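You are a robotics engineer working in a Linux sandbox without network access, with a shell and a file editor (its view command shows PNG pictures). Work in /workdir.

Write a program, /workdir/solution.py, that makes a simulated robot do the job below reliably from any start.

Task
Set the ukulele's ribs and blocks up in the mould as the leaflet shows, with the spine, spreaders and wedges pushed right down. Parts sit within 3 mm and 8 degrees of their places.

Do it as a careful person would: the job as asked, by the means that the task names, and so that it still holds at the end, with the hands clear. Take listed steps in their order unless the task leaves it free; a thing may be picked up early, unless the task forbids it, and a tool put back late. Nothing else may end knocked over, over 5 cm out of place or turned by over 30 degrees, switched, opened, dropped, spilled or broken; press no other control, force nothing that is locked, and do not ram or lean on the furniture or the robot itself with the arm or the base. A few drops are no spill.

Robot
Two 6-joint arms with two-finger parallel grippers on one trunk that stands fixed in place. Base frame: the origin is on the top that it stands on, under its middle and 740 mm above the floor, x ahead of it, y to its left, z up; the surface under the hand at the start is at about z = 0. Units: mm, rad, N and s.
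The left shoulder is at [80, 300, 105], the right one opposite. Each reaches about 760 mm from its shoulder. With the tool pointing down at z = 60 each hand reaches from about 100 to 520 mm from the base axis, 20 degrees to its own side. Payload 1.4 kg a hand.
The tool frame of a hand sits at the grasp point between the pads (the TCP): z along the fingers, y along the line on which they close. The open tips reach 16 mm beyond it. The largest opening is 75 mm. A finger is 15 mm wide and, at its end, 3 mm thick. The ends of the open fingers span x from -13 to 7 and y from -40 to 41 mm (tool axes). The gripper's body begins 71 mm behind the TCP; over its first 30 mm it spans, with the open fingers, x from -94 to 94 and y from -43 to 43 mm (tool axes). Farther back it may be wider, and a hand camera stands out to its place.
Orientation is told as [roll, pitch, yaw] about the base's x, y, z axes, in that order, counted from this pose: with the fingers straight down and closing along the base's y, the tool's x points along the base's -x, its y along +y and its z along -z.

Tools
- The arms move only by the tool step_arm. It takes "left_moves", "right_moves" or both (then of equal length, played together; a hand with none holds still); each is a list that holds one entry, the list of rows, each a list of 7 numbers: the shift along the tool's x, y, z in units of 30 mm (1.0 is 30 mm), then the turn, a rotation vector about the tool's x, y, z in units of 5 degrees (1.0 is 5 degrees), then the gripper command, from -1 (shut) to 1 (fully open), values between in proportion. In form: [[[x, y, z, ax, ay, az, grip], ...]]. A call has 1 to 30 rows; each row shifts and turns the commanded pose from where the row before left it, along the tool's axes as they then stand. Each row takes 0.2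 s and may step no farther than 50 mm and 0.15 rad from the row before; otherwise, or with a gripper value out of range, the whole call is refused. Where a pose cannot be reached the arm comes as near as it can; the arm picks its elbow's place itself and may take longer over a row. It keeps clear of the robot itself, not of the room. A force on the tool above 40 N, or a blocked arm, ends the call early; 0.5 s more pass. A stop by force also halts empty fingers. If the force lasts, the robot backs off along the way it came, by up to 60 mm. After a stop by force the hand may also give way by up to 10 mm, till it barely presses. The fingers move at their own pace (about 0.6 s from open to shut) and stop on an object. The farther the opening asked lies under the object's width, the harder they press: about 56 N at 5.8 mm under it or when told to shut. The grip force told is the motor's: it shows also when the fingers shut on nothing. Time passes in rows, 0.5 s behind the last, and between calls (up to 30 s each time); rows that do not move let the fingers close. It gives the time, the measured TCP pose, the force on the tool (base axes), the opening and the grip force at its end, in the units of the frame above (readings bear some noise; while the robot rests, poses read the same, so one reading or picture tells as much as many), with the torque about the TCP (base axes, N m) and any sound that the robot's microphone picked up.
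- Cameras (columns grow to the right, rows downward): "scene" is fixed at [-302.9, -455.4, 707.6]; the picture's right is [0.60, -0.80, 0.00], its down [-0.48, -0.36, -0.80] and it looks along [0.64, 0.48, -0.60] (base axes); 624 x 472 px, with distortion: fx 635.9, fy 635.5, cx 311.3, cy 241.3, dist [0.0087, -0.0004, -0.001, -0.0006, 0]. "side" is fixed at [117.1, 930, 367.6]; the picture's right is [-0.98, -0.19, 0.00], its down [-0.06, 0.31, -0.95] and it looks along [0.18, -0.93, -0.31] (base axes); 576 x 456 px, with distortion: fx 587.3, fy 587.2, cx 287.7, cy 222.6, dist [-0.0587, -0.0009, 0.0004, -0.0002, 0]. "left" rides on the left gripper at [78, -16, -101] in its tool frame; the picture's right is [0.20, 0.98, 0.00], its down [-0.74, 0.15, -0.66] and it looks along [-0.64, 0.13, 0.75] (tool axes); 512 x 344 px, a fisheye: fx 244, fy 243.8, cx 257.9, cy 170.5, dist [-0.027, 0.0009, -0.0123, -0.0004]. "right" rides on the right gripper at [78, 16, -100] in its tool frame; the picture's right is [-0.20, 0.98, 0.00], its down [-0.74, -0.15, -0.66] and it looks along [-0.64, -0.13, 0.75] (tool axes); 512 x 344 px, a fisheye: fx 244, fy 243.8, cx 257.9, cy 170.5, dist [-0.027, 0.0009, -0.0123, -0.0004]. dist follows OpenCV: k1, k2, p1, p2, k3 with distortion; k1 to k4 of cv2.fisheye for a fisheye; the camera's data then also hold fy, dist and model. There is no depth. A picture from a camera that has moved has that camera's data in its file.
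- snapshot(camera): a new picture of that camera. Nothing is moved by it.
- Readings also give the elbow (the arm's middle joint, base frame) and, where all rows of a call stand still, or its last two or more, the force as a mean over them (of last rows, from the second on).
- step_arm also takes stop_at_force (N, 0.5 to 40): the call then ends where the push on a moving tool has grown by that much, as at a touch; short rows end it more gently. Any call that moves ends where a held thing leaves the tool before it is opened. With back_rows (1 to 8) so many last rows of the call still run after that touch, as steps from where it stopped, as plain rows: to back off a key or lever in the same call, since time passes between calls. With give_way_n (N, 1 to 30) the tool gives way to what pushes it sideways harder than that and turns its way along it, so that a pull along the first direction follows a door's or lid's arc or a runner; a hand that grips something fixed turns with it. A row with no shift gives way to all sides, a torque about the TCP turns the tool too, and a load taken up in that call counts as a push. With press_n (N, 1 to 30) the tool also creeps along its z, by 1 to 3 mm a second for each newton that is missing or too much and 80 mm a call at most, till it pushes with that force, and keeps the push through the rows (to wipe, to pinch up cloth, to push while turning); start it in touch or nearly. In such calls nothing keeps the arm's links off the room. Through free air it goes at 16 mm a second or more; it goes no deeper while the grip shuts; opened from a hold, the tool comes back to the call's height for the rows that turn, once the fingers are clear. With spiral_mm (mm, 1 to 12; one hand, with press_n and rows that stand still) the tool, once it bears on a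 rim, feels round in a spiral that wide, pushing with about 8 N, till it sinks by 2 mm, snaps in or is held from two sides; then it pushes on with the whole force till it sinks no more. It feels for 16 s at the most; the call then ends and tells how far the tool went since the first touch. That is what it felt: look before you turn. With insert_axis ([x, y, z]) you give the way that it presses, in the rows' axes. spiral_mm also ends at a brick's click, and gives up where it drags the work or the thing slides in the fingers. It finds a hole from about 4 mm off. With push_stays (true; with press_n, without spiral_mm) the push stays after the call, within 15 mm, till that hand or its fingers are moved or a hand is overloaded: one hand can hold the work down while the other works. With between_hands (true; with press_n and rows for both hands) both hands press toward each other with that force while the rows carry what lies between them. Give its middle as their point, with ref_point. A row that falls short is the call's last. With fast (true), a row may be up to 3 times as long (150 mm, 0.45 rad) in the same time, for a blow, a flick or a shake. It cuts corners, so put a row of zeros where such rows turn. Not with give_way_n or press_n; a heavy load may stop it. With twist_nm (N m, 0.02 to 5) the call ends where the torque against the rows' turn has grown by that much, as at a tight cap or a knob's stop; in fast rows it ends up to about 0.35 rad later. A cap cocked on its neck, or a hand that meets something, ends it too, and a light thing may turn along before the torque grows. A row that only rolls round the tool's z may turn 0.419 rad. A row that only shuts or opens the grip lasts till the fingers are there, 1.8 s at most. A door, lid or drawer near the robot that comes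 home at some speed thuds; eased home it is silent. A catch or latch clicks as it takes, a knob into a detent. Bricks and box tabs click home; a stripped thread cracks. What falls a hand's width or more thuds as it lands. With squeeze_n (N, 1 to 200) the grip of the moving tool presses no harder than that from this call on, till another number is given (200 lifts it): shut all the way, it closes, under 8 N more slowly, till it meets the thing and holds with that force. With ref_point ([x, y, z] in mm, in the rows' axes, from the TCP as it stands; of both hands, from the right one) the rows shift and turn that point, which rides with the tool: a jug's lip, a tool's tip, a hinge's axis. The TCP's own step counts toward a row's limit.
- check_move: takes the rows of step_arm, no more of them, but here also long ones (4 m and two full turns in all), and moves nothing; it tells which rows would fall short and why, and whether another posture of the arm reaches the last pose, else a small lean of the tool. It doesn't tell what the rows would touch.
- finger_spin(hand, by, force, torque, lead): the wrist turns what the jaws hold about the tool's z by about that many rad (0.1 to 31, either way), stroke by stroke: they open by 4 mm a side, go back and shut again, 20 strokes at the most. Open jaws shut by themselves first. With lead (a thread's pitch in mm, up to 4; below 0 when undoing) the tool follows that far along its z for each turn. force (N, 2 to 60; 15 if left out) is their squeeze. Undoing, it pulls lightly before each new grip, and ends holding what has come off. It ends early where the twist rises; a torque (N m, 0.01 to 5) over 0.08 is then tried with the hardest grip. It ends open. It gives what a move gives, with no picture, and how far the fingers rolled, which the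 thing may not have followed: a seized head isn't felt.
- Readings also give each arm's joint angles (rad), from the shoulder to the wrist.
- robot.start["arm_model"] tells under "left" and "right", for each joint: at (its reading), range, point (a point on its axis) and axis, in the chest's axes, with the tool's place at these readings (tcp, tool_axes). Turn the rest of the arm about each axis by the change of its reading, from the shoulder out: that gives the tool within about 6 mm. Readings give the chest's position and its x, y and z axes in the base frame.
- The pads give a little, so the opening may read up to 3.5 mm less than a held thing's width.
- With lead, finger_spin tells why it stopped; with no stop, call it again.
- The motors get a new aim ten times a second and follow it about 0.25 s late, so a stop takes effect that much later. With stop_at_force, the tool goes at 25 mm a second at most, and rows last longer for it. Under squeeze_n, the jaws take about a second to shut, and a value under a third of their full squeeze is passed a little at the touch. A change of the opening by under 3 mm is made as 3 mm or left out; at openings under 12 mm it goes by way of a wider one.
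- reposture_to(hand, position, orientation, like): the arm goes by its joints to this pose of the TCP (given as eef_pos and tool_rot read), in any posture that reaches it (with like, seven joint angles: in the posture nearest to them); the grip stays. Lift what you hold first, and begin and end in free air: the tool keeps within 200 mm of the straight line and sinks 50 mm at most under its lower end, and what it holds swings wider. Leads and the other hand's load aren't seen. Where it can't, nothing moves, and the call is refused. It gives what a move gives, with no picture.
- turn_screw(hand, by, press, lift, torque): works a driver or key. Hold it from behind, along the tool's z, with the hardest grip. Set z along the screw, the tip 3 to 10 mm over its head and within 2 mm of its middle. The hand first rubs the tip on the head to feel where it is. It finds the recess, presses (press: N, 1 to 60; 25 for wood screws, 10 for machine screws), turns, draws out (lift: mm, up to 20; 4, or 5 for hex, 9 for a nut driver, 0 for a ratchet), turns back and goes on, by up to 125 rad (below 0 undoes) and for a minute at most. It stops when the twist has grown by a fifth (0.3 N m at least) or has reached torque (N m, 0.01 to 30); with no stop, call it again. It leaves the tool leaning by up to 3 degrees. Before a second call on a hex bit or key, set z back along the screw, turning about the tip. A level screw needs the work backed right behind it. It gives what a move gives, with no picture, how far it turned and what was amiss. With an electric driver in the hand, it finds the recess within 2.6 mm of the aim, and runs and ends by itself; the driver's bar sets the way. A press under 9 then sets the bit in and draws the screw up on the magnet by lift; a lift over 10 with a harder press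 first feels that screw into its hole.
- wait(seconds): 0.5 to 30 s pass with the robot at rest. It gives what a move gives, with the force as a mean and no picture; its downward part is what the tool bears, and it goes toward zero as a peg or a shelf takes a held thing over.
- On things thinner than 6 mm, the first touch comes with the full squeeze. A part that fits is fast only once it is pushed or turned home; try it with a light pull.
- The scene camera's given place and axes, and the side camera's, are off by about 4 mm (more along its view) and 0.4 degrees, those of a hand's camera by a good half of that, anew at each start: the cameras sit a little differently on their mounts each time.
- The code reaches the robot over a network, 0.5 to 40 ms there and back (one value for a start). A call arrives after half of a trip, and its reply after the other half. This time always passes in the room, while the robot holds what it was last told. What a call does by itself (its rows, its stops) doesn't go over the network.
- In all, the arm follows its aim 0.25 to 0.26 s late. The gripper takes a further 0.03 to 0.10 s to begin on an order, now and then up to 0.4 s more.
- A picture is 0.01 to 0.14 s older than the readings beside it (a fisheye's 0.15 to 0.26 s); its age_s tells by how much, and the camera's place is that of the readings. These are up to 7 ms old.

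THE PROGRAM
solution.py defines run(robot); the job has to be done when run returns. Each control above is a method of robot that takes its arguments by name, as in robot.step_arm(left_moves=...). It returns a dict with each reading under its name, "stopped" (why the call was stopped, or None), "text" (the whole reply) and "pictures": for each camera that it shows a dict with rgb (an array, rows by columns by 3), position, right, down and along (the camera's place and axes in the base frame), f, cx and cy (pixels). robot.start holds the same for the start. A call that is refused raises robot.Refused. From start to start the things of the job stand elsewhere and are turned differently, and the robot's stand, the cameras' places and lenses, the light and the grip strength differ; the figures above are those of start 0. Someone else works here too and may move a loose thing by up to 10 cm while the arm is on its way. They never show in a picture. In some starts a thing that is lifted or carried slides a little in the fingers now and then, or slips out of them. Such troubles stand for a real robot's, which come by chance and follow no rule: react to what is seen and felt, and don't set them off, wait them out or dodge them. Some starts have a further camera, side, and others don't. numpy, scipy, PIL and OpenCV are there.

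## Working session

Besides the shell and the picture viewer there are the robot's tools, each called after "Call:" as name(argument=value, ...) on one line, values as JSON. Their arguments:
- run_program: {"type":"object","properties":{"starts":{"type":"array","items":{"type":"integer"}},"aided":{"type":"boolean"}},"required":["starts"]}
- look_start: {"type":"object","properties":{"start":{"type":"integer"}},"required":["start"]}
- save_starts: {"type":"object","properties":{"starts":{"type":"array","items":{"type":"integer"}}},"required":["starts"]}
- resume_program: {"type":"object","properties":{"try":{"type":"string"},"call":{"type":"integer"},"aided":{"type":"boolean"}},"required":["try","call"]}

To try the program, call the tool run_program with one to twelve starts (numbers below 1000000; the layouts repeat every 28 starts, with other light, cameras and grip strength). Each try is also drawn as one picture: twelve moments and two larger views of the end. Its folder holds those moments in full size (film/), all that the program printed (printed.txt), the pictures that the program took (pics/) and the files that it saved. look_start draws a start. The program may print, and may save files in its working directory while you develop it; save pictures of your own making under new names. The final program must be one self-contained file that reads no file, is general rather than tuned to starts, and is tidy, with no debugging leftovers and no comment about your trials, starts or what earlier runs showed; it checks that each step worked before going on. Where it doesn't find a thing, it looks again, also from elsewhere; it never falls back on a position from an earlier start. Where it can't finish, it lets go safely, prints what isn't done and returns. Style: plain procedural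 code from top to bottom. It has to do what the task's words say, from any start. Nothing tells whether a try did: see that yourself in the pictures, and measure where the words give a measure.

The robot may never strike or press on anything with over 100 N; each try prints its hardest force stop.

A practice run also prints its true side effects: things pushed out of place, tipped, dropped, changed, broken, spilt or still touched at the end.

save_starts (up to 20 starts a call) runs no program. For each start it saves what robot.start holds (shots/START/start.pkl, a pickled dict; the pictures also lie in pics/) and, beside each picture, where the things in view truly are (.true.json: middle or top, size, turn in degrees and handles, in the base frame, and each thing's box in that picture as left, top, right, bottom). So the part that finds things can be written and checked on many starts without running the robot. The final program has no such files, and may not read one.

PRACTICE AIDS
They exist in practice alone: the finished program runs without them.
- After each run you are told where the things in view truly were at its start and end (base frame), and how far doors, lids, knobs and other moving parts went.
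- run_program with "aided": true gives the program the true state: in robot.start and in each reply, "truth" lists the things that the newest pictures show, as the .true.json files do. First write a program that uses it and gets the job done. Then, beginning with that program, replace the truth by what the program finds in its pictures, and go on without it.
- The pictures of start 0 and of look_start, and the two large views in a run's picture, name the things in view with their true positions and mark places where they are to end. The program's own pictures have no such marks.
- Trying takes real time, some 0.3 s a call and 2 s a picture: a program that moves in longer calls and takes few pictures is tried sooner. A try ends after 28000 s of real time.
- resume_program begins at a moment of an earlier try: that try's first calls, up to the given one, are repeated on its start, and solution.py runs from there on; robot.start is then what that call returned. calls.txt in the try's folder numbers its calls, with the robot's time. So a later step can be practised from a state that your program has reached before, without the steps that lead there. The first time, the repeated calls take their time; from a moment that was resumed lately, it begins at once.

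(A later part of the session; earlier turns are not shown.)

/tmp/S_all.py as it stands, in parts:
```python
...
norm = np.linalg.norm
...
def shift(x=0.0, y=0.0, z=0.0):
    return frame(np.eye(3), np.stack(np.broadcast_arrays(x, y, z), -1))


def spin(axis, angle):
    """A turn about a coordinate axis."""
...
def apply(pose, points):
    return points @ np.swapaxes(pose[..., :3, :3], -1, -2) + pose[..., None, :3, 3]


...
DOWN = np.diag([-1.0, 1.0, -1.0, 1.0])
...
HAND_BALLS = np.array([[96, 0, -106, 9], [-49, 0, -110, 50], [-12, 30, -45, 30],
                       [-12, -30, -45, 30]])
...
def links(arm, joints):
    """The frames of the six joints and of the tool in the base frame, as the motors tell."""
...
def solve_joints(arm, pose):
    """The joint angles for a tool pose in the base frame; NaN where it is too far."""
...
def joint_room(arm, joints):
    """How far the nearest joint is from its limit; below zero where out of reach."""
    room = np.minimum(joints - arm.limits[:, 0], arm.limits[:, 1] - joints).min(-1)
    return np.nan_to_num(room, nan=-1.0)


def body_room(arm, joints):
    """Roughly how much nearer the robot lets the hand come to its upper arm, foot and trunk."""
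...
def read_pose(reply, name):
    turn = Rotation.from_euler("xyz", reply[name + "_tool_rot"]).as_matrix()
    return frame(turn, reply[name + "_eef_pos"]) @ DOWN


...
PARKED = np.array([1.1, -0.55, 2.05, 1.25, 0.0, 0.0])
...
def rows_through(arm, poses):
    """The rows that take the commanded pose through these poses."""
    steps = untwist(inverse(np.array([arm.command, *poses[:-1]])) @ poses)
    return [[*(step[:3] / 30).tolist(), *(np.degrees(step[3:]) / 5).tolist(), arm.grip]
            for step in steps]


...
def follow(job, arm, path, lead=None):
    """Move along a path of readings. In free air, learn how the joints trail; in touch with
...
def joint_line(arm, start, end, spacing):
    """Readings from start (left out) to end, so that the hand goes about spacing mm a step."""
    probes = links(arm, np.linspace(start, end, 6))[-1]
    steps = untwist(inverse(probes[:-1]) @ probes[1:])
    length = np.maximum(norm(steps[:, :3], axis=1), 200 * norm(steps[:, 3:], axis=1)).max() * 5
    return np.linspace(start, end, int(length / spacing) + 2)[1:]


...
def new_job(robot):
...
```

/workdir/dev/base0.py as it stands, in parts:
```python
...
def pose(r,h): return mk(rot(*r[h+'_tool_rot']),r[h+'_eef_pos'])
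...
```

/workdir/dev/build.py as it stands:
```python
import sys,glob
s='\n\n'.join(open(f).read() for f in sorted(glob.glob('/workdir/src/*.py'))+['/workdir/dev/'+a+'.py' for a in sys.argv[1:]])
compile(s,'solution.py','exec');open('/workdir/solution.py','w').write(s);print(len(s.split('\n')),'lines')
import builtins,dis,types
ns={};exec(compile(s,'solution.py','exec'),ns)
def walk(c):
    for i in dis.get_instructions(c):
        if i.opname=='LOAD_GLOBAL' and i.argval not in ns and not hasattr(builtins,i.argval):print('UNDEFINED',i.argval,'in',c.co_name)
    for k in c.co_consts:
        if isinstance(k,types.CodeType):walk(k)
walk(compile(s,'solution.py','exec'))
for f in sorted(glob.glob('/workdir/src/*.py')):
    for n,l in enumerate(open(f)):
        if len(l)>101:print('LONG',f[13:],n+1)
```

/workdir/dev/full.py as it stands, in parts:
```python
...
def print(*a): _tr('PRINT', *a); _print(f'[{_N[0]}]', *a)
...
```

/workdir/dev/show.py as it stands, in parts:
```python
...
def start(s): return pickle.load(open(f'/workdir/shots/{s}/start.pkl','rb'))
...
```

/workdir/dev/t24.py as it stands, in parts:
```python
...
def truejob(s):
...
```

Call:
run_program(starts=[156,168,184,194])

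```text
start 156: the program ran to its end; ended at 793 s after 448 calls; force stops 0; side effects: none; picture: runs/056_start156/film.png
truly, at the start (base frame, mm): bent mahogany rib middle [361.0, -94.0, 28.0], turned -97.0 degrees; bent mahogany rib middle [360.0, 300.0, 28.0], turned 90.0 degrees; wide neck block middle [387.0, -37.0, 36.0], turned -79.0 degrees; narrow tail block middle [139.0, 179.0, 36.0], turned 7.0 degrees; notched spine middle [429.0, -207.0, 20.0], turned 0.0 degrees; long spreader middle [440.0, 394.0, 24.0], turned 0.0 degrees; short spreader middle [133.0, -171.0, 24.0], turned 165.0 degrees; medium spreader middle [248.0, 394.0, 24.0], turned -1.0 degrees; walnut wedge middle [425.0, -32.0, 48.0], turned 0.0 degrees; walnut wedge middle [425.0, 272.0, 48.0], turned 0.0 degrees; black jack socket middle [328.0, -435.0, 11.0], turned -90.0 degrees; brass saddle middle [328.0, 456.0, 7.0], turned -90.0 degrees; blue tone potentiometer middle [259.0, -435.0, 18.0], turned -90.0 degrees; brass thumb nut middle [278.0, 458.0, 5.0], turned -90.0 degrees; brass saddle middle [328.0, 504.0, 7.0], turned -90.0 degrees; brass thumb nut middle [278.0, 507.0, 5.0], turned -90.0 degrees
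truly, at the end (base frame, mm): bent mahogany rib middle [360.0, 79.0, 43.0], turned -90.0 degrees; bent mahogany rib middle [360.0, 161.0, 43.0], turned 90.0 degrees; wide neck block middle [466.0, 120.0, 46.0], turned -90.0 degrees; narrow tail block middle [253.0, 120.0, 46.0], turned -90.0 degrees; notched spine middle [358.0, 121.0, 30.0], turned 0.0 degrees; long spreader middle [299.0, 121.0, 39.0], turned -89.0 degrees; short spreader middle [133.0, -171.0, 24.0], turned 165.0 degrees; medium spreader middle [248.0, 394.0, 24.0], turned -1.0 degrees; walnut wedge middle [425.0, -32.0, 48.0], turned 0.0 degrees; walnut wedge middle [425.0, 272.0, 48.0], turned 0.0 degrees; large volume potentiometer middle [119.0, -435.0, 18.0], turned -90.0 degrees; large volume potentiometer middle [189.0, -435.0, 18.0], turned -90.0 degrees; blue tone potentiometer middle [259.0, -435.0, 18.0], turned -90.0 degrees; white spacer collar middle [227.0, 548.0, 4.0], turned -90.0 degrees; brass thumb nut middle [278.0, 458.0, 5.0], turned -90.0 degrees; tapered control panel middle [120.0, -600.0, 11.0], turned -90.0 degrees
Trouble while setting the right rib: it does not go right down.
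Trouble while setting the short spreader: the hand fell short of a pose.
Trouble while setting the short spreader: the hand fell short of a pose.
Trouble while setting the short spreader: the hand fell short of a pose.
Trouble while setting the short spreader: the hand fell short of a pose.
Trouble while setting the short spreader: the hand fell short of a pose.
Trouble while setting the short spreader: the hand fell short of a pose.
Trouble while setting the short spreader: the hand fell short of a pose.
Trouble while setting the short spreader: the hand fell short of a pose.
Stopping: the short spreader could not be set in its place.
Not done: short spreader, medium spreader, neck wedge, tail wedge

start 168: the program ran to its end; ended at 715 s after 468 calls; force stops 0; side effects: none; picture: runs/056_start168/film.png
truly, at the start (base frame, mm): bent mahogany rib middle [310.0, -60.0, 28.0], turned -90.0 degrees; bent mahogany rib middle [308.0, 309.0, 28.0], turned 86.0 degrees; wide neck block middle [180.0, -42.0, 36.0], turned -94.0 degrees; narrow tail block middle [138.0, 227.0, 36.0], turned -104.0 degrees; notched spine middle [350.0, -200.0, 20.0], turned -11.0 degrees; long spreader middle [393.0, 399.0, 24.0], turned 168.0 degrees; short spreader middle [211.0, -215.0, 24.0], turned -125.0 degrees; medium spreader middle [210.0, 403.0, 24.0], turned 11.0 degrees; walnut wedge middle [375.0, -32.0, 48.0], turned 0.0 degrees; walnut wedge middle [375.0, 272.0, 48.0], turned 0.0 degrees; black jack socket middle [278.0, -435.0, 11.0], turned -90.0 degrees; brass saddle middle [278.0, 456.0, 7.0], turned -90.0 degrees; leaflet middle [570.0, 108.0, 133.0], turned -89.0 degrees; blue tone potentiometer middle [209.0, -435.0, 18.0],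 turned -90.0 degrees; brass thumb nut middle [228.0, 458.0, 5.0], turned -90.0 degrees; brass saddle middle [278.0, 504.0, 7.0], turned -90.0 degrees
truly, at the end (base frame, mm): bent mahogany rib middle [309.0, 80.0, 43.0], turned -90.0 degrees; bent mahogany rib middle [309.0, 160.0, 43.0], turned 90.0 degrees; wide neck block middle [416.0, 120.0, 46.0], turned -90.0 degrees; narrow tail block middle [202.0, 120.0, 46.0], turned -91.0 degrees; notched spine middle [310.0, 120.0, 30.0], turned 0.0 degrees; long spreader middle [250.0, 120.0, 39.0], turned 91.0 degrees; short spreader middle [332.0, 120.0, 39.0], turned -90.0 degrees; medium spreader middle [378.0, 120.0, 39.0], turned -90.0 degrees; walnut wedge middle [401.0, 121.0, 54.0], turned 0.0 degrees; walnut wedge middle [218.0, 121.0, 54.0], turned -1.0 degrees; large volume potentiometer middle [139.0, -435.0, 18.0], turned -90.0 degrees; large volume potentiometer middle [69.0, -435.0, 18.0], turned -90.0 degrees; blue tone potentiometer middle [209.0, -435.0, 18.0], turned -90.0 degrees; brass thumb nut middle [228.0, 458.0, 5.0], turned -90.0 degrees; brass thumb nut middle [228.0, 507.0, 5.0], turned -90.0 degrees; white spacer collar middle [177.0, 548.0, 4.0], turned -90.0 degrees
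All parts are in their places.

start 184: the program ran to its end; ended at 849 s after 582 calls; force stops 0; side effects: none; picture: runs/056_start184/film.png
truly, at the start (base frame, mm): bent mahogany rib middle [361.0, -94.0, 28.0], turned -97.0 degrees; bent mahogany rib middle [360.0, 300.0, 28.0], turned 90.0 degrees; wide neck block middle [387.0, -37.0, 36.0], turned -79.0 degrees; narrow tail block middle [139.0, 179.0, 36.0], turned 7.0 degrees; notched spine middle [429.0, -207.0, 20.0], turned 0.0 degrees; long spreader middle [440.0, 394.0, 24.0], turned 0.0 degrees; short spreader middle [133.0, -171.0, 24.0], turned 165.0 degrees; medium spreader middle [248.0, 394.0, 24.0], turned -1.0 degrees; walnut wedge middle [425.0, -32.0, 48.0], turned 0.0 degrees; walnut wedge middle [425.0, 272.0, 48.0], turned 0.0 degrees; black jack socket middle [328.0, -435.0, 11.0], turned -90.0 degrees; brass saddle middle [328.0, 456.0, 7.0], turned -90.0 degrees; blue tone potentiometer middle [259.0, -435.0, 18.0], turned -90.0 degrees; brass thumb nut middle [278.0, 458.0, 5.0], turned -90.0 degrees; brass saddle middle [328.0, 504.0, 7.0], turned -90.0 degrees; brass thumb nut middle [278.0, 507.0, 5.0], turned -90.0 degrees
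truly, at the end (base frame, mm): bent mahogany rib middle [359.0, 80.0, 43.0], turned -90.0 degrees; bent mahogany rib middle [359.0, 160.0, 43.0], turned 90.0 degrees; wide neck block middle [466.0, 120.0, 46.0], turned -90.0 degrees; narrow tail block middle [252.0, 120.0, 46.0], turned -90.0 degrees; notched spine middle [360.0, 121.0, 30.0], turned 0.0 degrees; long spreader middle [300.0, 120.0, 39.0], turned -90.0 degrees; short spreader middle [382.0, 120.0, 39.0], turned -90.0 degrees; medium spreader middle [428.0, 120.0, 39.0], turned -90.0 degrees; walnut wedge middle [267.0, 120.0, 54.0], turned 0.0 degrees; walnut wedge middle [451.0, 121.0, 54.0], turned 0.0 degrees; large volume potentiometer middle [119.0, -435.0, 18.0], turned -90.0 degrees; large volume potentiometer middle [189.0, -435.0, 18.0], turned -90.0 degrees; blue tone potentiometer middle [259.0, -435.0, 18.0], turned -90.0 degrees; white spacer collar middle [227.0, 548.0, 4.0], turned -90.0 degrees; tapered control panel middle [120.0, -600.0, 11.0], turned -90.0 degrees; brass thumb nut middle [278.0, 458.0, 5.0], turned -90.0 degrees
All parts are in their places.

start 194: the program ran to its end; ended at 953 s after 615 calls; force stops 0; side effects: none; picture: runs/056_start194/film.png
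truly, at the start (base frame, mm): bent mahogany rib middle [371.0, -222.0, 28.0], turned -85.0 degrees; bent mahogany rib middle [360.0, 150.0, 28.0], turned 90.0 degrees; wide neck block middle [261.0, -188.0, 36.0], turned -66.0 degrees; narrow tail block middle [108.0, 123.0, 36.0], turned -26.0 degrees; notched spine middle [427.0, -333.0, 20.0], turned -20.0 degrees; long spreader middle [468.0, 256.0, 24.0], turned 7.0 degrees; short spreader middle [267.0, -311.0, 24.0], turned 164.0 degrees; medium spreader middle [199.0, 255.0, 24.0], turned 4.0 degrees; walnut wedge middle [425.0, -182.0, 48.0], turned 0.0 degrees; walnut wedge middle [425.0, 122.0, 48.0], turned 0.0 degrees; brass saddle middle [328.0, 306.0, 7.0], turned -90.0 degrees; brass saddle middle [328.0, 354.0, 7.0], turned -90.0 degrees; black tailpiece middle [380.0, 390.0, 6.0], turned 0.0 degrees; silver bridge bar middle [437.0, 390.0, 6.0], turned 0.0 degrees; brass thumb nut middle [278.0, 308.0, 5.0], turned -90.0 degrees; brass saddle middle [328.0, 402.0, 7.0], turned -90.0 degrees
truly, at the end (base frame, mm): bent mahogany rib middle [359.0, -70.0, 43.0], turned -90.0 degrees; bent mahogany rib middle [359.0, 10.0, 43.0], turned 90.0 degrees; wide neck block middle [466.0, -30.0, 46.0], turned -90.0 degrees; narrow tail block middle [252.0, -30.0, 46.0], turned -91.0 degrees; notched spine middle [360.0, -30.0, 30.0], turned 0.0 degrees; long spreader middle [300.0, -30.0, 39.0], turned -90.0 degrees; short spreader middle [382.0, -30.0, 39.0], turned -91.0 degrees; medium spreader middle [428.0, -31.0, 39.0], turned 91.0 degrees; walnut wedge middle [451.0, -31.0, 54.0], turned 0.0 degrees; walnut wedge middle [268.0, -30.0, 54.0], turned 0.0 degrees; brass thumb nut middle [278.0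, 455.0, 5.0], turned -90.0 degrees; large volume potentiometer middle [119.0, -585.0, 18.0], turned -90.0 degrees; large volume potentiometer middle [189.0, -585.0, 18.0], turned -90.0 degrees; brass saddle middle [328.0, 450.0, 7.0], turned -90.0 degrees; brass thumb nut middle [278.0, 308.0, 5.0], turned -90.0 degrees; blue tone potentiometer middle [259.0, -585.0, 18.0], turned -90.0 degrees
Trouble while setting the tail block: stopped in row 6 (left hand): the arm was blocked; the commanded pose is now the measured one.
Trouble while setting the tail wedge: it does not go right down.
All parts are in their places.
```

```bash
cd /workdir; cp solution.py dev/final_056.py; cp -r src dev/src_056; python3 dev/build.py tail full; tail -130 runs/056_start156/calls.txt | awk '{printf "%s:%s:%s ", $1,$2,substr($4,1,5)}'
```

```text
2338 lines
319:539.5:step_ 320:541.1:step_ 321:543.0:step_ 322:543.0:snaps 323:544.7:step_ 324:547.3:step_ 325:547.3:snaps 326:555.2:step_ 327:558.9:step_ 328:563.9:step_ 329:563.9:snaps 330:565.9:step_ 331:565.9:snaps 332:567.2:step_ 333:567.2:snaps 334:568.6:step_ 335:570.5:step_ 336:571.9:step_ 337:571.9:snaps 338:574.5:step_ 339:574.5:snaps 340:580.3:step_ 341:580.4:snaps 342:581.8:step_ 343:581.8:snaps 344:583.3:step_ 345:583.4:snaps 346:584.8:step_ 347:584.8:snaps 348:586.6:step_ 349:587.9:step_ 350:587.9:snaps 351:589.4:step_ 352:589.5:snaps 353:591.0:step_ 354:591.0:snaps 355:592.6:step_ 356:592.6:snaps 357:594.5:step_ 358:594.6:snaps 359:596.4:step_ 360:597.6:step_ 361:597.6:snaps 362:599.5:step_ 363:599.5:snaps 364:601.5:step_ 365:601.5:snaps 366:603.0:step_ 367:603.0:snaps 368:604.6:step_ 369:604.6:snaps 370:607.3:step_ 371:607.3:snaps 372:609.4:step_ 373:611.0:step_ 374:613.1:step_ 375:613.1:snaps 376:615.8:step_ 377:615.8:snaps 378:617.4:step_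 379:617.4:snaps 380:618.9:step_ 381:618.9:snaps 382:620.4:step_ 383:620.5:snaps 384:622.4:step_ 385:622.4:snaps 386:624.6:step_ 387:624.6:snaps 388:626.8:step_ 389:628.5:step_ 390:631.6:step_ 391:631.6:snaps 392:633.8:step_ 393:635.4:step_ 394:636.9:step_ 395:636.9:snaps 396:638.7:step_ 397:641.1:step_ 398:641.1:snaps 399:651.2:step_ 400:652.1:repos 401:657.2:step_ 402:657.3:snaps 403:667.6:step_ 404:668.4:repos 405:669.1:step_ 406:670.0:repos 407:675.1:step_ 408:675.1:snaps 409:684.8:step_ 410:685.5:repos 411:686.7:step_ 412:687.6:repos 413:692.3:step_ 414:692.3:snaps 415:702.1:step_ 416:702.9:repos 417:703.6:step_ 418:704.5:repos 419:709.6:step_ 420:709.7:snaps 421:719.5:step_ 422:720.3:repos 423:721.0:step_ 424:721.9:repos 425:727.5:step_ 426:727.5:snaps 427:730.0:step_ 428:730.0:snaps 429:741.1:step_ 430:741.9:repos 431:743.2:step_ 432:744.2:repos 433:749.1:step_ 434:749.1:snaps 435:759.5:step_ 436:760.2:repos 437:760.9:step_ 438:761.9:repos 439:766.8:step_ 440:766.8:snaps 441:777.1:step_ 442:777.9:repos 443:778.6:step_ 444:779.5:repos 445:784.7:step_ 446:784.7:snaps 447:791.5:step_ 448:793.2:step_ 
```

Call:
run_program(starts=[156,194])

```text
start 156: the program ran to its end; ended at 836 s after 562 calls; force stops 0; side effects: none; picture: runs/057_start156/film.png
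truly, at the start (base frame, mm): bent mahogany rib middle [361.0, -94.0, 28.0], turned -97.0 degrees; bent mahogany rib middle [360.0, 300.0, 28.0], turned 90.0 degrees; wide neck block middle [387.0, -37.0, 36.0], turned -79.0 degrees; narrow tail block middle [139.0, 179.0, 36.0], turned 7.0 degrees; notched spine middle [429.0, -207.0, 20.0], turned 0.0 degrees; long spreader middle [440.0, 394.0, 24.0], turned 0.0 degrees; short spreader middle [133.0, -171.0, 24.0], turned 165.0 degrees; medium spreader middle [248.0, 394.0, 24.0], turned -1.0 degrees; walnut wedge middle [425.0, -32.0, 48.0], turned 0.0 degrees; walnut wedge middle [425.0, 272.0, 48.0], turned 0.0 degrees; black jack socket middle [328.0, -435.0, 11.0], turned -90.0 degrees; brass saddle middle [328.0, 456.0, 7.0], turned -90.0 degrees; blue tone potentiometer middle [259.0, -435.0, 18.0], turned -90.0 degrees; brass thumb nut middle [278.0, 458.0, 5.0], turned -90.0 degrees; brass saddle middle [328.0, 504.0, 7.0], turned -90.0 degrees; brass thumb nut middle [278.0, 507.0, 5.0], turned -90.0 degrees
truly, at the end (base frame, mm): bent mahogany rib middle [359.0, 80.0, 43.0], turned -90.0 degrees; bent mahogany rib middle [359.0, 160.0, 43.0], turned 90.0 degrees; wide neck block middle [466.0, 120.0, 46.0], turned -90.0 degrees; narrow tail block middle [252.0, 119.0, 46.0], turned -90.0 degrees; notched spine middle [360.0, 120.0, 30.0], turned 0.0 degrees; long spreader middle [300.0, 120.0, 39.0], turned -90.0 degrees; short spreader middle [382.0, 121.0, 39.0], turned 90.0 degrees; medium spreader middle [428.0, 121.0, 39.0], turned -90.0 degrees; walnut wedge middle [267.0, 121.0, 54.0], turned 1.0 degrees; walnut wedge middle [451.0, 120.0, 54.0], turned 0.0 degrees; large volume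 potentiometer middle [119.0, -435.0, 18.0], turned -90.0 degrees; large volume potentiometer middle [189.0, -435.0, 18.0], turned -90.0 degrees; blue tone potentiometer middle [259.0, -435.0, 18.0], turned -90.0 degrees; white spacer collar middle [227.0, 548.0, 4.0], turned -90.0 degrees; tapered control panel middle [120.0, -600.0, 11.0], turned -90.0 degrees; brass thumb nut middle [278.0, 458.0, 5.0], turned -90.0 degrees
[200] Trouble while setting the neck block: it does not go into its place.
[284]    [284] REACH ["right hand out of reach, approached as far as the arm can: row 1 (row 1: the arm can't take that pose from this posture; short by 0.0 mm and 0.052 rad)"]
[562] All parts are in their places.
calls 562 cpu 121 t 836.3

start 194: the program ran to its end; ended at 1084 s after 700 calls; force stops 0; side effects: none; picture: runs/057_start194/film.png
truly, at the start (base frame, mm): bent mahogany rib middle [371.0, -222.0, 28.0], turned -85.0 degrees; bent mahogany rib middle [360.0, 150.0, 28.0], turned 90.0 degrees; wide neck block middle [261.0, -188.0, 36.0], turned -66.0 degrees; narrow tail block middle [108.0, 123.0, 36.0], turned -26.0 degrees; notched spine middle [427.0, -333.0, 20.0], turned -20.0 degrees; long spreader middle [468.0, 256.0, 24.0], turned 7.0 degrees; short spreader middle [267.0, -311.0, 24.0], turned 164.0 degrees; medium spreader middle [199.0, 255.0, 24.0], turned 4.0 degrees; walnut wedge middle [425.0, -182.0, 48.0], turned 0.0 degrees; walnut wedge middle [425.0, 122.0, 48.0], turned 0.0 degrees; brass saddle middle [328.0, 306.0, 7.0], turned -90.0 degrees; brass saddle middle [328.0, 354.0, 7.0], turned -90.0 degrees; black tailpiece middle [380.0, 390.0, 6.0], turned 0.0 degrees; silver bridge bar middle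 [437.0, 390.0, 6.0], turned 0.0 degrees; brass thumb nut middle [278.0, 308.0, 5.0], turned -90.0 degrees; brass saddle middle [328.0, 402.0, 7.0], turned -90.0 degrees
truly, at the end (base frame, mm): bent mahogany rib middle [359.0, -70.0, 43.0], turned -90.0 degrees; bent mahogany rib middle [359.0, 10.0, 43.0], turned 90.0 degrees; wide neck block middle [466.0, -30.0, 46.0], turned -90.0 degrees; narrow tail block middle [252.0, -30.0, 46.0], turned -90.0 degrees; notched spine middle [360.0, -29.0, 30.0], turned 0.0 degrees; long spreader middle [300.0, -30.0, 39.0], turned -90.0 degrees; short spreader middle [382.0, -30.0, 39.0], turned -90.0 degrees; medium spreader middle [428.0, -30.0, 39.0], turned 90.0 degrees; walnut wedge middle [268.0, -31.0, 54.0], turned 0.0 degrees; walnut wedge middle [451.0, -30.0, 54.0], turned 0.0 degrees; brass thumb nut middle [278.0, 455.0, 5.0], turned -90.0 degrees; large volume potentiometer middle [119.0, -585.0, 18.0], turned -90.0 degrees; large volume potentiometer middle [189.0, -585.0, 18.0], turned -90.0 degrees; brass saddle middle [328.0, 450.0, 7.0], turned -90.0 degrees; brass thumb nut middle [278.0, 308.0, 5.0], turned -90.0 degrees; blue tone potentiometer middle [259.0, -585.0, 18.0], turned -90.0 degrees
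[236] Trouble while setting the tail block: it does not go into its place.
[611] Trouble while setting the neck wedge: it does not go into its place.
[700] All parts are in their places.
calls 700 cpu 110 t 1084.0
```

```bash
cd /workdir; ls runs/056_start156/film; ls runs/056_start156/pics | grep png | tail -16 | tr '\n' ' '; grep -n "PLAN\|REACH" runs/057_start156/trace.txt; for f in $(ls runs/056_start156/pics/*.json | tail -12); do python3 -c "
import json,sys;d=json.load(open('$f'));print('$f'[-14:],d['position'],d['along'])"; done
```

```text
00_0s.png
01_22s.png
02_55s.png
03_84s.png
04_119s.png
05_190s.png
06_256s.png
07_320s.png
08_401s.png
09_503s.png
10_657s.png
11_793s.png
420_left.png 422_left.png 425_left.png 427_left.png 431_left.png 435_left.png 438_left.png 443_left.png 449_left.png 456_left.png 462_left.png 468_left.png 471_left.png 477_left.png 483_left.png 490_left.png 3:[56] PLAN left rib left cost 1.8 tilt 0 tcp [-6.5 12.5 56.8] open 23 w 2.6 src [ -4. 187.   0.   0.   0.   0.] tgt [ 0. 50. 14.  0.  0.  0.]
21:[93] PLAN right rib right cost 2.7 tilt 16 tcp [ -8.6 -13.9  58.5] open 23 w 2.6 src [  -0. -225.   -0.   -0.    0.   -7.] tgt [  0. -50.  14.   0.   0.   0.]
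51:[150] PLAN neck block left cost 3.3 tilt 24 tcp [-0.  -3.7 75.6] open 58 w 38.0 src [  26. -157.   -0.    0.   -0.  -80.] tgt [106.   0.  10.  -0.  -0. -90.]
94:[213] PLAN neck block left cost 3.0 tilt 16 tcp [-0.  -5.5 71.1] open 58 w 38.0 src [-118. -169.    0.   -0.   -0. -147.] tgt [106.   0.  10.  -0.  -0. -90.]
114:[248] PLAN tail block right cost 5.1 tilt 44 tcp [ 0.   3.3 73.9] open 50 w 30.0 src [-221.   59.    0.    0.    0. -173.] tgt [-107.    0.   10.    0.    0.   90.]
131:[284] PRINT    [284] REACH ["right hand out of reach, approached as far as the arm can: row 1 (row 1: the arm can't take that pose from this posture; short by 0.0 mm and 0.052 rad)"]
136:[287] PLAN spine right cost 4.6 tilt 32 tcp [-34.8   0.   40.2] open 38 w 18.0 src [  69. -328.   -0.   -0.    0.   -0.] tgt [-0.  0. 10.  0.  0.  0.]
154:[323] PLAN long spreader left cost 2.2 tilt 8 tcp [21.7  0.  36.2] open 36 w 16.0 src [ 79. 272.  -0.   0.   0.   0.] tgt [-60.   0.  14.  -0.  -0. -90.]
184:[378] PLAN short spreader left cost 4.1 tilt 16 tcp [20.5  0.  36. ] open 36 w 16.0 src [-226. -291.   -0.   -0.    0.  -15.] tgt [ 22.   0.  14.  -0.  -0. -90.]
214:[432] PLAN medium spreader left cost 2.5 tilt 8 tcp [-31.3   0.   36.2] open 36 w 16.0 src [-115.  271.   -1.    0.   -0.   -1.] tgt [ 68.   0.  14.  -0.  -0. -90.]
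243:[483] PLAN neck wedge left cost 3.0 tilt 24 tcp [ 3.7 -0.  91.2] open 34 w 14.0 src [ 65. 152.   3.  -0.  -0. 180.] tgt [ 91.   0.  10.   0.   0. 180.]
267:[520] PLAN tail wedge left cost 4.2 tilt 32 tcp [ 1.8 -0.  90.6] open 34 w 14.0 src [  64. -152.    3.   -0.   -0. -179.] tgt [-93.   0.  10.   0.   0. 180.]
/431_left.json [280.6, 198.1, 136.5] [0.1429, -0.7821, -0.6066]
/435_left.json [279.3, 197.9, 134.7] [0.1739, -0.7759, -0.6064]
/438_left.json [278.0, 204.8, 180.9] [0.18, -0.75, -0.6365]
/443_left.json [368.0, 121.1, 272.3] [0.1201, -0.4657, -0.8767]
/449_left.json [367.0, 121.2, 271.7] [0.1072, -0.4707, -0.8758]
/456_left.json [366.1, 120.0, 269.8] [0.1032, -0.4719, -0.8756]
/462_left.json [365.4, 120.6, 270.3] [0.1031, -0.475, -0.8739]
/468_left.json [365.7, 121.1, 270.4] [0.1041, -0.4765, -0.873]
/471_left.json [327.6, 233.3, 252.7] [0.3231, -0.632, -0.7044]
/477_left.json [365.0, 120.7, 270.3] [0.0991, -0.4766, -0.8735]
/483_left.json [364.8, 120.1, 269.0] [0.1028, -0.4755, -0.8737]
/490_left.json [366.2, 120.6, 269.6] [0.0987, -0.4777, -0.8729]
```

View /workdir/runs/056_start156/film.png

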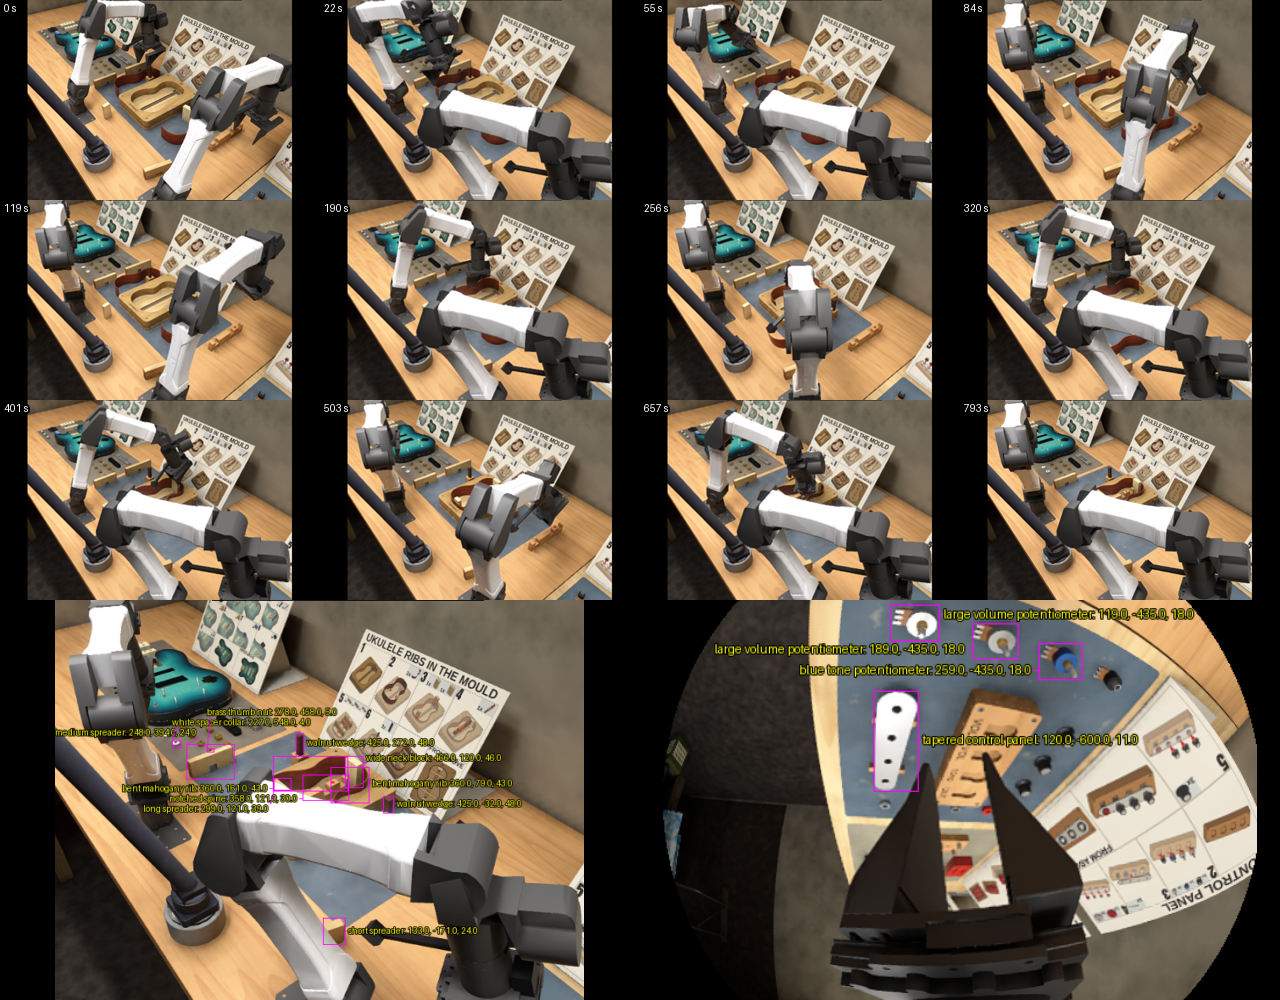

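```bash
cd /workdir; cat > solution.py <<'E'
def run(robot):
    print(robot.start["text"])
E
```

```text
(no output)
```

Call:
resume_program(try="056_start156", call=399)

```text
start 156: the program ran to its end; ended at 651 s after 0 calls; force stops 0; side effects: none; picture: runs/058_start156/film.png
truly, at the start (base frame, mm): bent mahogany rib middle [361.0, -94.0, 28.0], turned -97.0 degrees; bent mahogany rib middle [360.0, 300.0, 28.0], turned 90.0 degrees; wide neck block middle [387.0, -37.0, 36.0], turned -79.0 degrees; narrow tail block middle [139.0, 179.0, 36.0], turned 7.0 degrees; notched spine middle [429.0, -207.0, 20.0], turned 0.0 degrees; long spreader middle [440.0, 394.0, 24.0], turned 0.0 degrees; short spreader middle [133.0, -171.0, 24.0], turned 165.0 degrees; medium spreader middle [248.0, 394.0, 24.0], turned -1.0 degrees; walnut wedge middle [425.0, -32.0, 48.0], turned 0.0 degrees; walnut wedge middle [425.0, 272.0, 48.0], turned 0.0 degrees; black jack socket middle [328.0, -435.0, 11.0], turned -90.0 degrees; brass saddle middle [328.0, 456.0, 7.0], turned -90.0 degrees; blue tone potentiometer middle [259.0, -435.0, 18.0], turned -90.0 degrees; brass thumb nut middle [278.0, 458.0, 5.0], turned -90.0 degrees; brass saddle middle [328.0, 504.0, 7.0], turned -90.0 degrees; brass thumb nut middle [278.0, 507.0, 5.0], turned -90.0 degrees
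truly, at the end (base frame, mm): bent mahogany rib middle [360.0, 79.0, 43.0], turned -90.0 degrees; bent mahogany rib middle [360.0, 161.0, 43.0], turned 90.0 degrees; wide neck block middle [466.0, 120.0, 46.0], turned -90.0 degrees; narrow tail block middle [253.0, 120.0, 46.0], turned -90.0 degrees; notched spine middle [358.0, 121.0, 30.0], turned 0.0 degrees; long spreader middle [299.0, 121.0, 39.0], turned -89.0 degrees; short spreader middle [133.0, -171.0, 24.0], turned 165.0 degrees; medium spreader middle [248.0, 394.0, 24.0], turned -1.0 degrees; walnut wedge middle [425.0, -32.0, 48.0], turned 0.0 degrees; walnut wedge middle [425.0, 272.0, 48.0], turned 0.0 degrees; large volume potentiometer middle [119.0, -435.0, 18.0], turned -90.0 degrees; large volume potentiometer middle [189.0, -435.0, 18.0], turned -90.0 degrees; blue tone potentiometer middle [259.0, -435.0, 18.0], turned -90.0 degrees; tapered control panel middle [120.0, -600.0, 11.0], turned -90.0 degrees; black jack socket middle [328.0, -435.0, 11.0], turned -90.0 degrees; leaflet middle [514.0, -600.0, 133.0], turned -90.0 degrees
t: 651.2
left_eef_pos: [164.9, -169.0, 128.2]
left_tool_rot: [-0.077, -0.48, -0.202]
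left_wrist_force: [0.5, 10.1, -3.5]
left_wrist_torque: [-0.05, 0.08, -0.05]
left_opening: 36.3
left_grip_force: 0.0
left_joint angles: [1.415, 0.703, 0.0, 0.864, 1.316, 1.988, 1.138]
left_elbow: [89.9, 110.9, 306.1]
left hand out of reach, approached as far as the arm can: row 20 (row 20: the arm would meet the other arm; short by 6.0 mm and 0.017 rad)
right_eef_pos: [137.0, -452.4, 167.7]
right_tool_rot: [0.002, -0.378, -1.103]
right_wrist_force: [0.7, -1.0, 0.9]
right_wrist_torque: [-0.08, 0.0, -0.04]
right_opening: 26.4
right_grip_force: 0.1
right_joint angles: [-1.105, -0.548, 0.0, 2.049, 1.26, 1.569, 0.0]
right_elbow: [7.1, -195.1, 330.1]
left joints allow a turn about the tool's z of: [0.0, -0.524]
chest position: [0.0, -0.1, 105.2]
chest axes: [[1.0, 0.0, 0.0], [0.0, 1.0, 0.0], [0.0, 0.0, 1.0]]
```

```bash
cd /workdir; python3 dev/build.py; grep -n "blocked" runs/056_start194/printed.txt; awk '{printf "%s:%s:%s ", $1,$2,substr($4,1,5)}' runs/056_start194/calls.txt | tr ' ' '\n' | sed -n 150,260p | tr '\n' ' '; grep -n "PLAN\|REACH" runs/057_start194/trace.txt
```

```text
2202 lines
1:Trouble while setting the tail block: stopped in row 6 (left hand): the arm was blocked; the commanded pose is now the measured one.
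150:276.5:step_ 151:276.5:snaps 152:277.7:step_ 153:277.8:snaps 154:278.8:step_ 155:278.8:snaps 156:281.2:step_ 157:281.2:snaps 158:282.8:step_ 159:284.4:step_ 160:287.5:step_ 161:287.6:snaps 162:289.1:step_ 163:290.7:step_ 164:292.2:step_ 165:292.3:snaps 166:293.9:step_ 167:296.2:step_ 168:296.2:snaps 169:304.0:step_ 170:306.5:step_ 171:313.1:step_ 172:313.1:snaps 173:314.4:step_ 174:314.4:snaps 175:315.8:step_ 176:317.8:step_ 177:319.1:step_ 178:319.1:snaps 179:321.7:step_ 180:321.7:snaps 181:328.0:step_ 182:328.0:snaps 183:330.2:step_ 184:330.2:snaps 185:331.3:step_ 186:331.3:snaps 187:332.7:step_ 188:332.8:snaps 189:336.0:step_ 190:336.0:snaps 191:338.0:step_ 192:338.0:snaps 193:339.6:step_ 194:341.4:step_ 195:344.3:step_ 196:344.3:snaps 197:345.6:step_ 198:348.9:step_ 199:348.9:snaps 200:349.9:step_ 201:350.0:snaps 202:351.0:step_ 203:351.0:snaps 204:353.1:step_ 205:353.1:snaps 206:354.9:step_ 207:356.4:step_ 208:359.5:step_ 209:359.5:snaps 210:360.7:step_ 211:363.1:step_ 212:363.1:snaps 213:365.1:step_ 214:365.1:snaps 215:367.4:step_ 216:369.8:step_ 217:376.5:step_ 218:376.5:snaps 219:378.9:step_ 220:379.0:snaps 221:381.2:step_ 222:382.5:step_ 223:384.9:step_ 224:384.9:snaps 225:389.0:step_ 226:389.1:snaps 227:391.9:step_ 228:392.0:snaps 229:400.6:step_ 230:402.3:step_ 231:402.4:snaps 232:403.8:step_ 233:403.8:snaps 234:405.3:step_ 235:407.4:step_ 236:408.8:step_ 237:408.8:snaps 238:411.2:step_ 239:411.2:snaps 240:415.9:step_ 241:415.9:snaps 242:418.0:step_ 243:418.0:snaps 244:419.0:step_ 245:419.1:snaps 246:420.3:step_ 247:420.3:snaps 248:423.6:step_ 249:423.6:snaps 250:425.6:step_ 251:425.7:snaps 252:427.5:step_ 253:429.0:step_ 254:432.2:step_ 255:432.2:snaps 256:433.8:step_ 257:435.3:step_ 258:436.9:step_ 259:436.9:snaps 260:438.3:step_ 3:[51] PLAN left rib left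 cost 2.2 tilt 8 tcp [-7.6 13.2 56.7] open 23 w 2.6 src [ -0. 190.  -0.   0.   0.   0.] tgt [ 0. 50. 14.  0.  0.  0.]
18:[81] PLAN right rib right cost 2.2 tilt 8 tcp [ -7.6 -13.2  56.7] open 23 w 2.6 src [   9. -202.   -0.    0.    0.    5.] tgt [  0. -50.  14.   0.   0.   0.]
37:[119] PLAN neck block right cost 4.0 tilt 24 tcp [-0.  -3.7 75.6] open 58 w 38.0 src [-100. -158.   -0.   -0.    0.  -67.] tgt [106.   0.  10.  -0.  -0. -90.]
58:[154] PLAN tail block left cost 2.6 tilt 16 tcp [ 0.   0.5 71.1] open 50 w 30.0 src [-252.  152.    0.   -0.    0.  154.] tgt [-107.    0.   10.   -0.   -0.  -90.]
117:[253] PLAN tail block left cost 2.6 tilt 16 tcp [ 0.  -0.5 71.1] open 50 w 30.0 src [-84. 227.   0.   0.   0. 156.] tgt [-107.    0.   10.    0.    0.   90.]
139:[291] PLAN spine right cost 1.2 tilt 8 tcp [-5.3  0.  29.5] open 38 w 18.0 src [  65. -303.   -0.    0.   -0.  -20.] tgt [-0.  0. 10.  0.  0.  0.]
155:[325] PLAN long spreader left cost 2.2 tilt 8 tcp [28.7  0.  36.2] open 36 w 16.0 src [109. 286.  -1.   0.   0.   7.] tgt [-60.   0.  14.  -0.  -0. -90.]
180:[376] PLAN short spreader right cost 2.8 tilt 16 tcp [20.5  0.  44. ] open 36 w 16.0 src [ -95. -281.    0.   -0.   -0.  -17.] tgt [22.  0. 14.  0.  0. 90.]
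208:[429] PLAN medium spreader left cost 5.3 tilt 24 tcp [ 3.7  0.  35.5] open 36 w 16.0 src [-161.  284.    0.    0.    0.    4.] tgt [-167.  193.    0.    0.    0.   61.]
216:[449] PLAN medium spreader right cost 2.6 tilt 16 tcp [-32.5   0.   40. ] open 36 w 16.0 src [-169.  193.    0.    0.    0.   61.] tgt [68.  0. 14.  0.  0. 90.]
242:[496] PLAN neck wedge left cost 3.8 tilt 36 tcp [-8.3  0.  85.3] open 34 w 14.0 src [ 66. 151.   3.  -0.  -0.  -0.] tgt [91.  0. 10.  0.  0.  0.]
346:[649] PLAN tail wedge right cost 2.8 tilt 16 tcp [ 0.5  0.  86.7] open 34 w 14.0 src [  64. -152.    3.   -0.    0.   -1.] tgt [-93.   0.  10.   0.   0.   0.]
```

```bash
cd /workdir/dev; cat > t71.py <<'E'
from t24 import *
job=truejob(156);L,R=job.arms
r={'left_eef_pos':[164.9,-169.0,128.2],'left_tool_rot':[-0.077,-0.48,-0.202],'right_eef_pos':[137.0,-452.4,167.7],'right_tool_rot':[0.002,-0.378,-1.103]}
q=solve_joints(L,read_pose(r,'left'));p=solve_joints(R,read_pose(r,'right'));print(q,p)
F=links(L,q);G=links(R,p)
for f in F:print('L',f[:3,3])
for f in G:print('R',f[:3,3])
balls=apply(F[-1],HAND_BALLS[:,:3]);print(balls)
def cap(pts,pose,length):
    near=(pts-pose[:3,3])@pose[:3,:3];near[:,2]-=np.clip(near[:,2],0,length);return norm(near,axis=1)
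print('own',body_room(L,q))
print('upper',cap(balls,G[1]@shift(-24),264)-HAND_BALLS[:,3]-55)
print('foot',cap(balls,G[0],95)-HAND_BALLS[:,3]-67)
print('fore',cap(balls,G[2]@shift(-60),245)-HAND_BALLS[:,3]-40)
pts=np.array([f[:3,3] for f in F]);print('links-upper',cap(pts,G[1]@shift(-24),264),'links-fore',cap(pts,G[2]@shift(-60),245))
E
python3 t71.py; cd ..; ls runs/056_start194/pics | grep png | sed -n 70,105p | tr '\n' ' '; sed -n 58,118p runs/057_start194/trace.txt
```

```text
[-1.41  0.7   0.87  1.32 -0.42 -1.14] [-1.1  -0.55  2.05  1.26 -0.   -0.  ]
L [ 60.  299.9   0. ]
L [ 63.11 280.14 105.  ]
L [ 89.66 111.57 306.43]
L [ 127.75 -130.28  367.14]
L [ 130.69 -148.94  295.59]
L [ 130.69 -148.94  295.59]
L [ 164.9 -169.   128.2]
R [  60.  -300.1    0. ]
R [  68.99 -317.97  105.  ]
R [   7.26 -195.23  330.44]
R [ 115.2  -409.87  407.27]
R [ 127.47 -434.27  338.5 ]
R [ 127.47 -434.27  338.5 ]
R [ 137.  -452.4  167.7]
[[  35.3  -134.14  177.61]
 [ 159.56 -159.27  248.11]
 [ 162.77 -134.5   171.49]
 [ 148.68 -192.68  175.58]]
own 95.0576266003687
upper [41.39 47.7  87.3  42.56]
foot [111.03 113.62 112.37  63.93]
fore [173.3  119.98 205.45 183.17]
links-upper [572.84 508.41 302.9  146.34 132.28 132.28 157.97] links-fore [629.92 554.24 325.56 138.77 162.31 162.31 305.83]
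192_right.png 195_right.png 200_left.png 202_left.png 206_left.png 209_left.png 211_left.png 213_left.png 215_left.png 217_left.png 219_left.png 221_left.png 226_left.png 229_left.png 231_left.png 233_left.png 235_left.png 240_left.png 243_left.png 245_left.png 249_left.png 252_left.png 256_left.png 258_left.png 260_left.png 264_left.png 266_left.png 270_left.png 272_left.png 274_left.png 276_left.png 278_left.png 280_left.png 283_left.png 285_left.png 289_left.png [154] PLAN tail block left cost 2.6 tilt 16 tcp [ 0.   0.5 71.1] open 50 w 30.0 src [-252.  152.    0.   -0.    0.  154.] tgt [-107.    0.   10.   -0.   -0.  -90.]
[160]    sight tail block q0.50/125   0.3  -0.1  -1.1  -0.2   0.2   0.7 fixed
[166]    watch -143.4 146.2  35.7  -0.8   1.3  65.6 q0.74/367 op29.2 [-1  3 -2] ih 
[166] TAKEN tail block off plan   0.6  -0.0   0.9   0.2  -0.4   1.1 op 29.2
[168]    watch   1.3  -0.2  70.5  -0.2  -0.9   0.2 q0.70/532 op29.2 [-3  5 -4] ih 
[168]   gate rise 59.6 aside [5. 2.]
[170]    watch   6.5  -1.1  65.5   2.6   5.7   0.0 q0.68/574 op29.2 [-4  4 -4] ih 
[172]    watch   4.1   2.4  63.4   3.2   6.4  -0.1 q0.66/575 op29.2 [ 3 -6  2] ih 
[174]    watch   5.8   2.0  54.2   2.9   5.9   0.7 q0.67/570 op29.2 [ 4 -7  3] ih 
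[174]   -> passed
[174]   gate rise 4.8 aside [0.5 2.5]
[176]    watch   3.0   2.6   8.7   3.0   6.0   0.5 q0.67/551 op29.2 [ 4 -6  2] ih 
[178]    watch  -0.4   3.6   9.1   3.3   6.0   0.2 q0.68/539 op29.2 [ 4 -2  0] ih 
[180]    watch  -1.8   3.1   6.0   2.4   6.5  -0.7 q0.72/532 op29.2 [ 4 -6  4] ih 
[182]    watch  -1.8   3.2   6.0   2.4   6.5  -0.8 q0.72/531 op29.2 [-3  2  8] ih 
[186]    watch  21.8 -28.8   6.5  -5.5  -2.0   0.4 q0.69/591 op29.2 [ 4 -5  4] ih  -0.4  -1.5  -0.9  -2.4   0.2  -0.4
[186]   -> FAILED
[187]   gate rise 4.8 aside [0.5 3.7]
[189]    watch  -0.5   1.9  10.9   2.6   6.3  -0.5 q0.70/552 op29.2 [-4  5 -2] ih 
[191]    watch  -0.4   3.8  10.2   2.9   6.2   0.3 q0.71/545 op29.2 [0 0 1] ih 
[193]    watch  -2.6   9.9   5.0   4.4   6.8   0.1 q0.71/537 op29.2 [ 1 -3  9] ih 
[197]    watch  -1.1  -0.8   2.8  -0.4   0.2  -0.0 q0.71/527 op29.0 [ 1 -3  6] ih 
[197]   -> FAILED
[198]   gate rise 4.8 aside [0.5 1.3]
[200]    watch   1.5  -0.4   9.7   2.9   5.6   0.0 q0.70/557 op29.0 [-4  6 -3] ih 
[202]    watch   0.6   0.4   9.9   3.1   6.1   0.1 q0.72/549 op29.0 [-2  5 -2] ih 
[204]    watch  -3.2   1.8   4.7   2.8   6.8  -0.0 q0.72/529 op29.0 [ 3 -6  4] ih 
[208]    watch  -0.7  -1.0   3.0  -0.3   0.1   0.3 q0.70/529 op29.0 [ 1 -2  6] ih 
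[208]   -> FAILED
[209]   gate rise 4.8 aside [1.7 3.7]
[211]    watch   2.9   2.5  10.6   3.0   5.8   0.1 q0.72/562 op29.0 [-4  6 -2] ih 
[213]    watch  -2.9   4.1   4.8   2.8   7.1   0.3 q0.71/532 op29.0 [ 4 -6  4] ih 
[217]    watch   0.3  -1.4   3.2  -0.5  -0.2   0.0 q0.71/530 op29.0 [ 0 -2  6] ih 
[217]   -> FAILED
[218]   gate rise 4.8 aside [-0.7  1.3]
[220]    watch  -0.5   1.0   9.0   2.7   6.2   0.1 q0.71/543 op29.0 [-2  6 -2] ih 
[222]    watch  -1.9   2.9   4.3   3.7   6.3   0.3 q0.72/534 op29.0 [ 3 -2  9] ih 
[226]    watch  31.9 -42.3   6.6  -7.2  -4.2   1.2 q0.71/551 op29.2 [ 3 -6  2] ih  -0.9  -1.1  -0.2  -1.5   0.4  -0.7
[226]   -> FAILED
[227]   gate rise 4.8 aside [0.5 2.5]
[229]    watch   0.1   2.8  10.3   3.0   6.4   0.2 q0.71/554 op29.2 [-3  6 -3] ih 
[231]    watch  -2.5   4.4   4.1   3.5   6.7  -0.1 q0.72/533 op29.2 [ 2 -1  7] ih 
[235]    watch   2.6  -1.0   2.8  -0.3  -0.5   0.1 q0.70/526 op29.2 [-2 -1  6] ih 
[235]   -> FAILED
[236] PRINT Trouble while setting the tail block: it does not go into its place.
[239]    watch  21.8 229.0  30.8   1.7  -0.8  66.1 q0.65/290 op29.2 [-2  0  0] ih  -0.3  -1.5   0.3  -1.4   0.2  -0.2
[241]    watch  29.8 224.2   1.7  -0.5  -0.4  66.3 q0.63/259 op29.2 [ 0 -2  2] ih 
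[243]    watch  29.7 224.1   0.3  -0.6  -0.4  66.2 q0.63/259 op29.2 [ 0 -1  2] ih 
[245]    watch  26.6 225.7  -2.5  -0.1   0.0  66.3 q0.63/252 op29.2 [ 0 -2  3] ih 
[249] LETGO q0.59/120 -83.6 227.4  -1.4  -0.1  -0.0 156.2
[249] CHECK_ASSEMBLY
[251]   check left rib q0.69/153  -0.3   0.0  -0.3   0.2   0.6   0.0
[251] SEATED left rib  -0.3   0.0   0.0   0.0   0.0   0.0 t 417.7
[251]   check right rib q0.62/196  -0.7  -1.1  -0.2  -1.0   1.0  -0.7
[251] SEATED right rib  -0.7  -1.1   0.0   0.0   0.0  -0.7 t 417.7
[251]   check neck block q0.60/124   0.6  -2.8  -2.3  -0.9   0.2   0.4
[253] SEATED neck block  -0.1  -0.5   0.0   0.0   0.0  -0.1 t 420.6
[253] ASSEMBLY OK
[253] == checkpoint t 420.6 tail block
[253] PLAN tail block left cost 2.6 tilt 16 tcp [ 0.  -0.5 71.1] open 50 w 30.0 src [-84. 227.   0.   0.   0. 156.] tgt [-107.    0.   10.    0.    0.   90.]
[258]    sight tail block q0.65/127   0.1   2.1  -0.9   0.2  -0.1  -0.6 FREE
```

```bash
cd /workdir/dev; cat > ex20.py <<'E'
import pickle
def run(robot):
    job = new_job(robot)
    for arm in job.arms:
        follow(job, arm, joint_line(arm, arm.joints, arm.joints - [0, 0.25, 0, 0, 0, 0], 20.0))
        follow(job, arm, joint_line(arm, arm.joints, np.append(arm.joints[0], PARKED[1:]), 24.0))
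        follow(job, arm, joint_line(arm, arm.joints, PARKED * [arm.side, 1, 1, 1, 1, 1], 24.0))
    arm = job.arms[0]
    follow(job, arm, joint_line(arm, arm.joints, np.array([-0.8, 0.1, 1.3, 1.3, 0, 0]), 24.0))
    rng = np.random.default_rng(0); out = []
    while len(out) < 400:
        T = shift(rng.uniform(60, 260), rng.uniform(-290, -60), rng.uniform(30, 150)) @ spin(Z, rng.uniform(-np.pi, np.pi)) @ DOWN @ spin(Y, rng.uniform(-0.7, 0.7))
        q = solve_joints(arm, T)
        if joint_room(arm, q) < 0.05 or body_room(arm, q) < 35: continue
        poses = links(arm, np.linspace(arm.joints, q, 9)[1:])[-1]
        try: r = robot.check_move(left_moves=[rows_through(arm, poses)])
        except robot.Refused: continue
        out.append((q, r.get("left hand would fall short", "")))
    pickle.dump((out, job.arms[1].joints), open('other.pkl', 'wb'))
    print(sum(bool(t) for q, t in out), [t for q, t in out if t][:5])
E
cd ..; python3 dev/build.py ex20
```

```text
2224 lines
```

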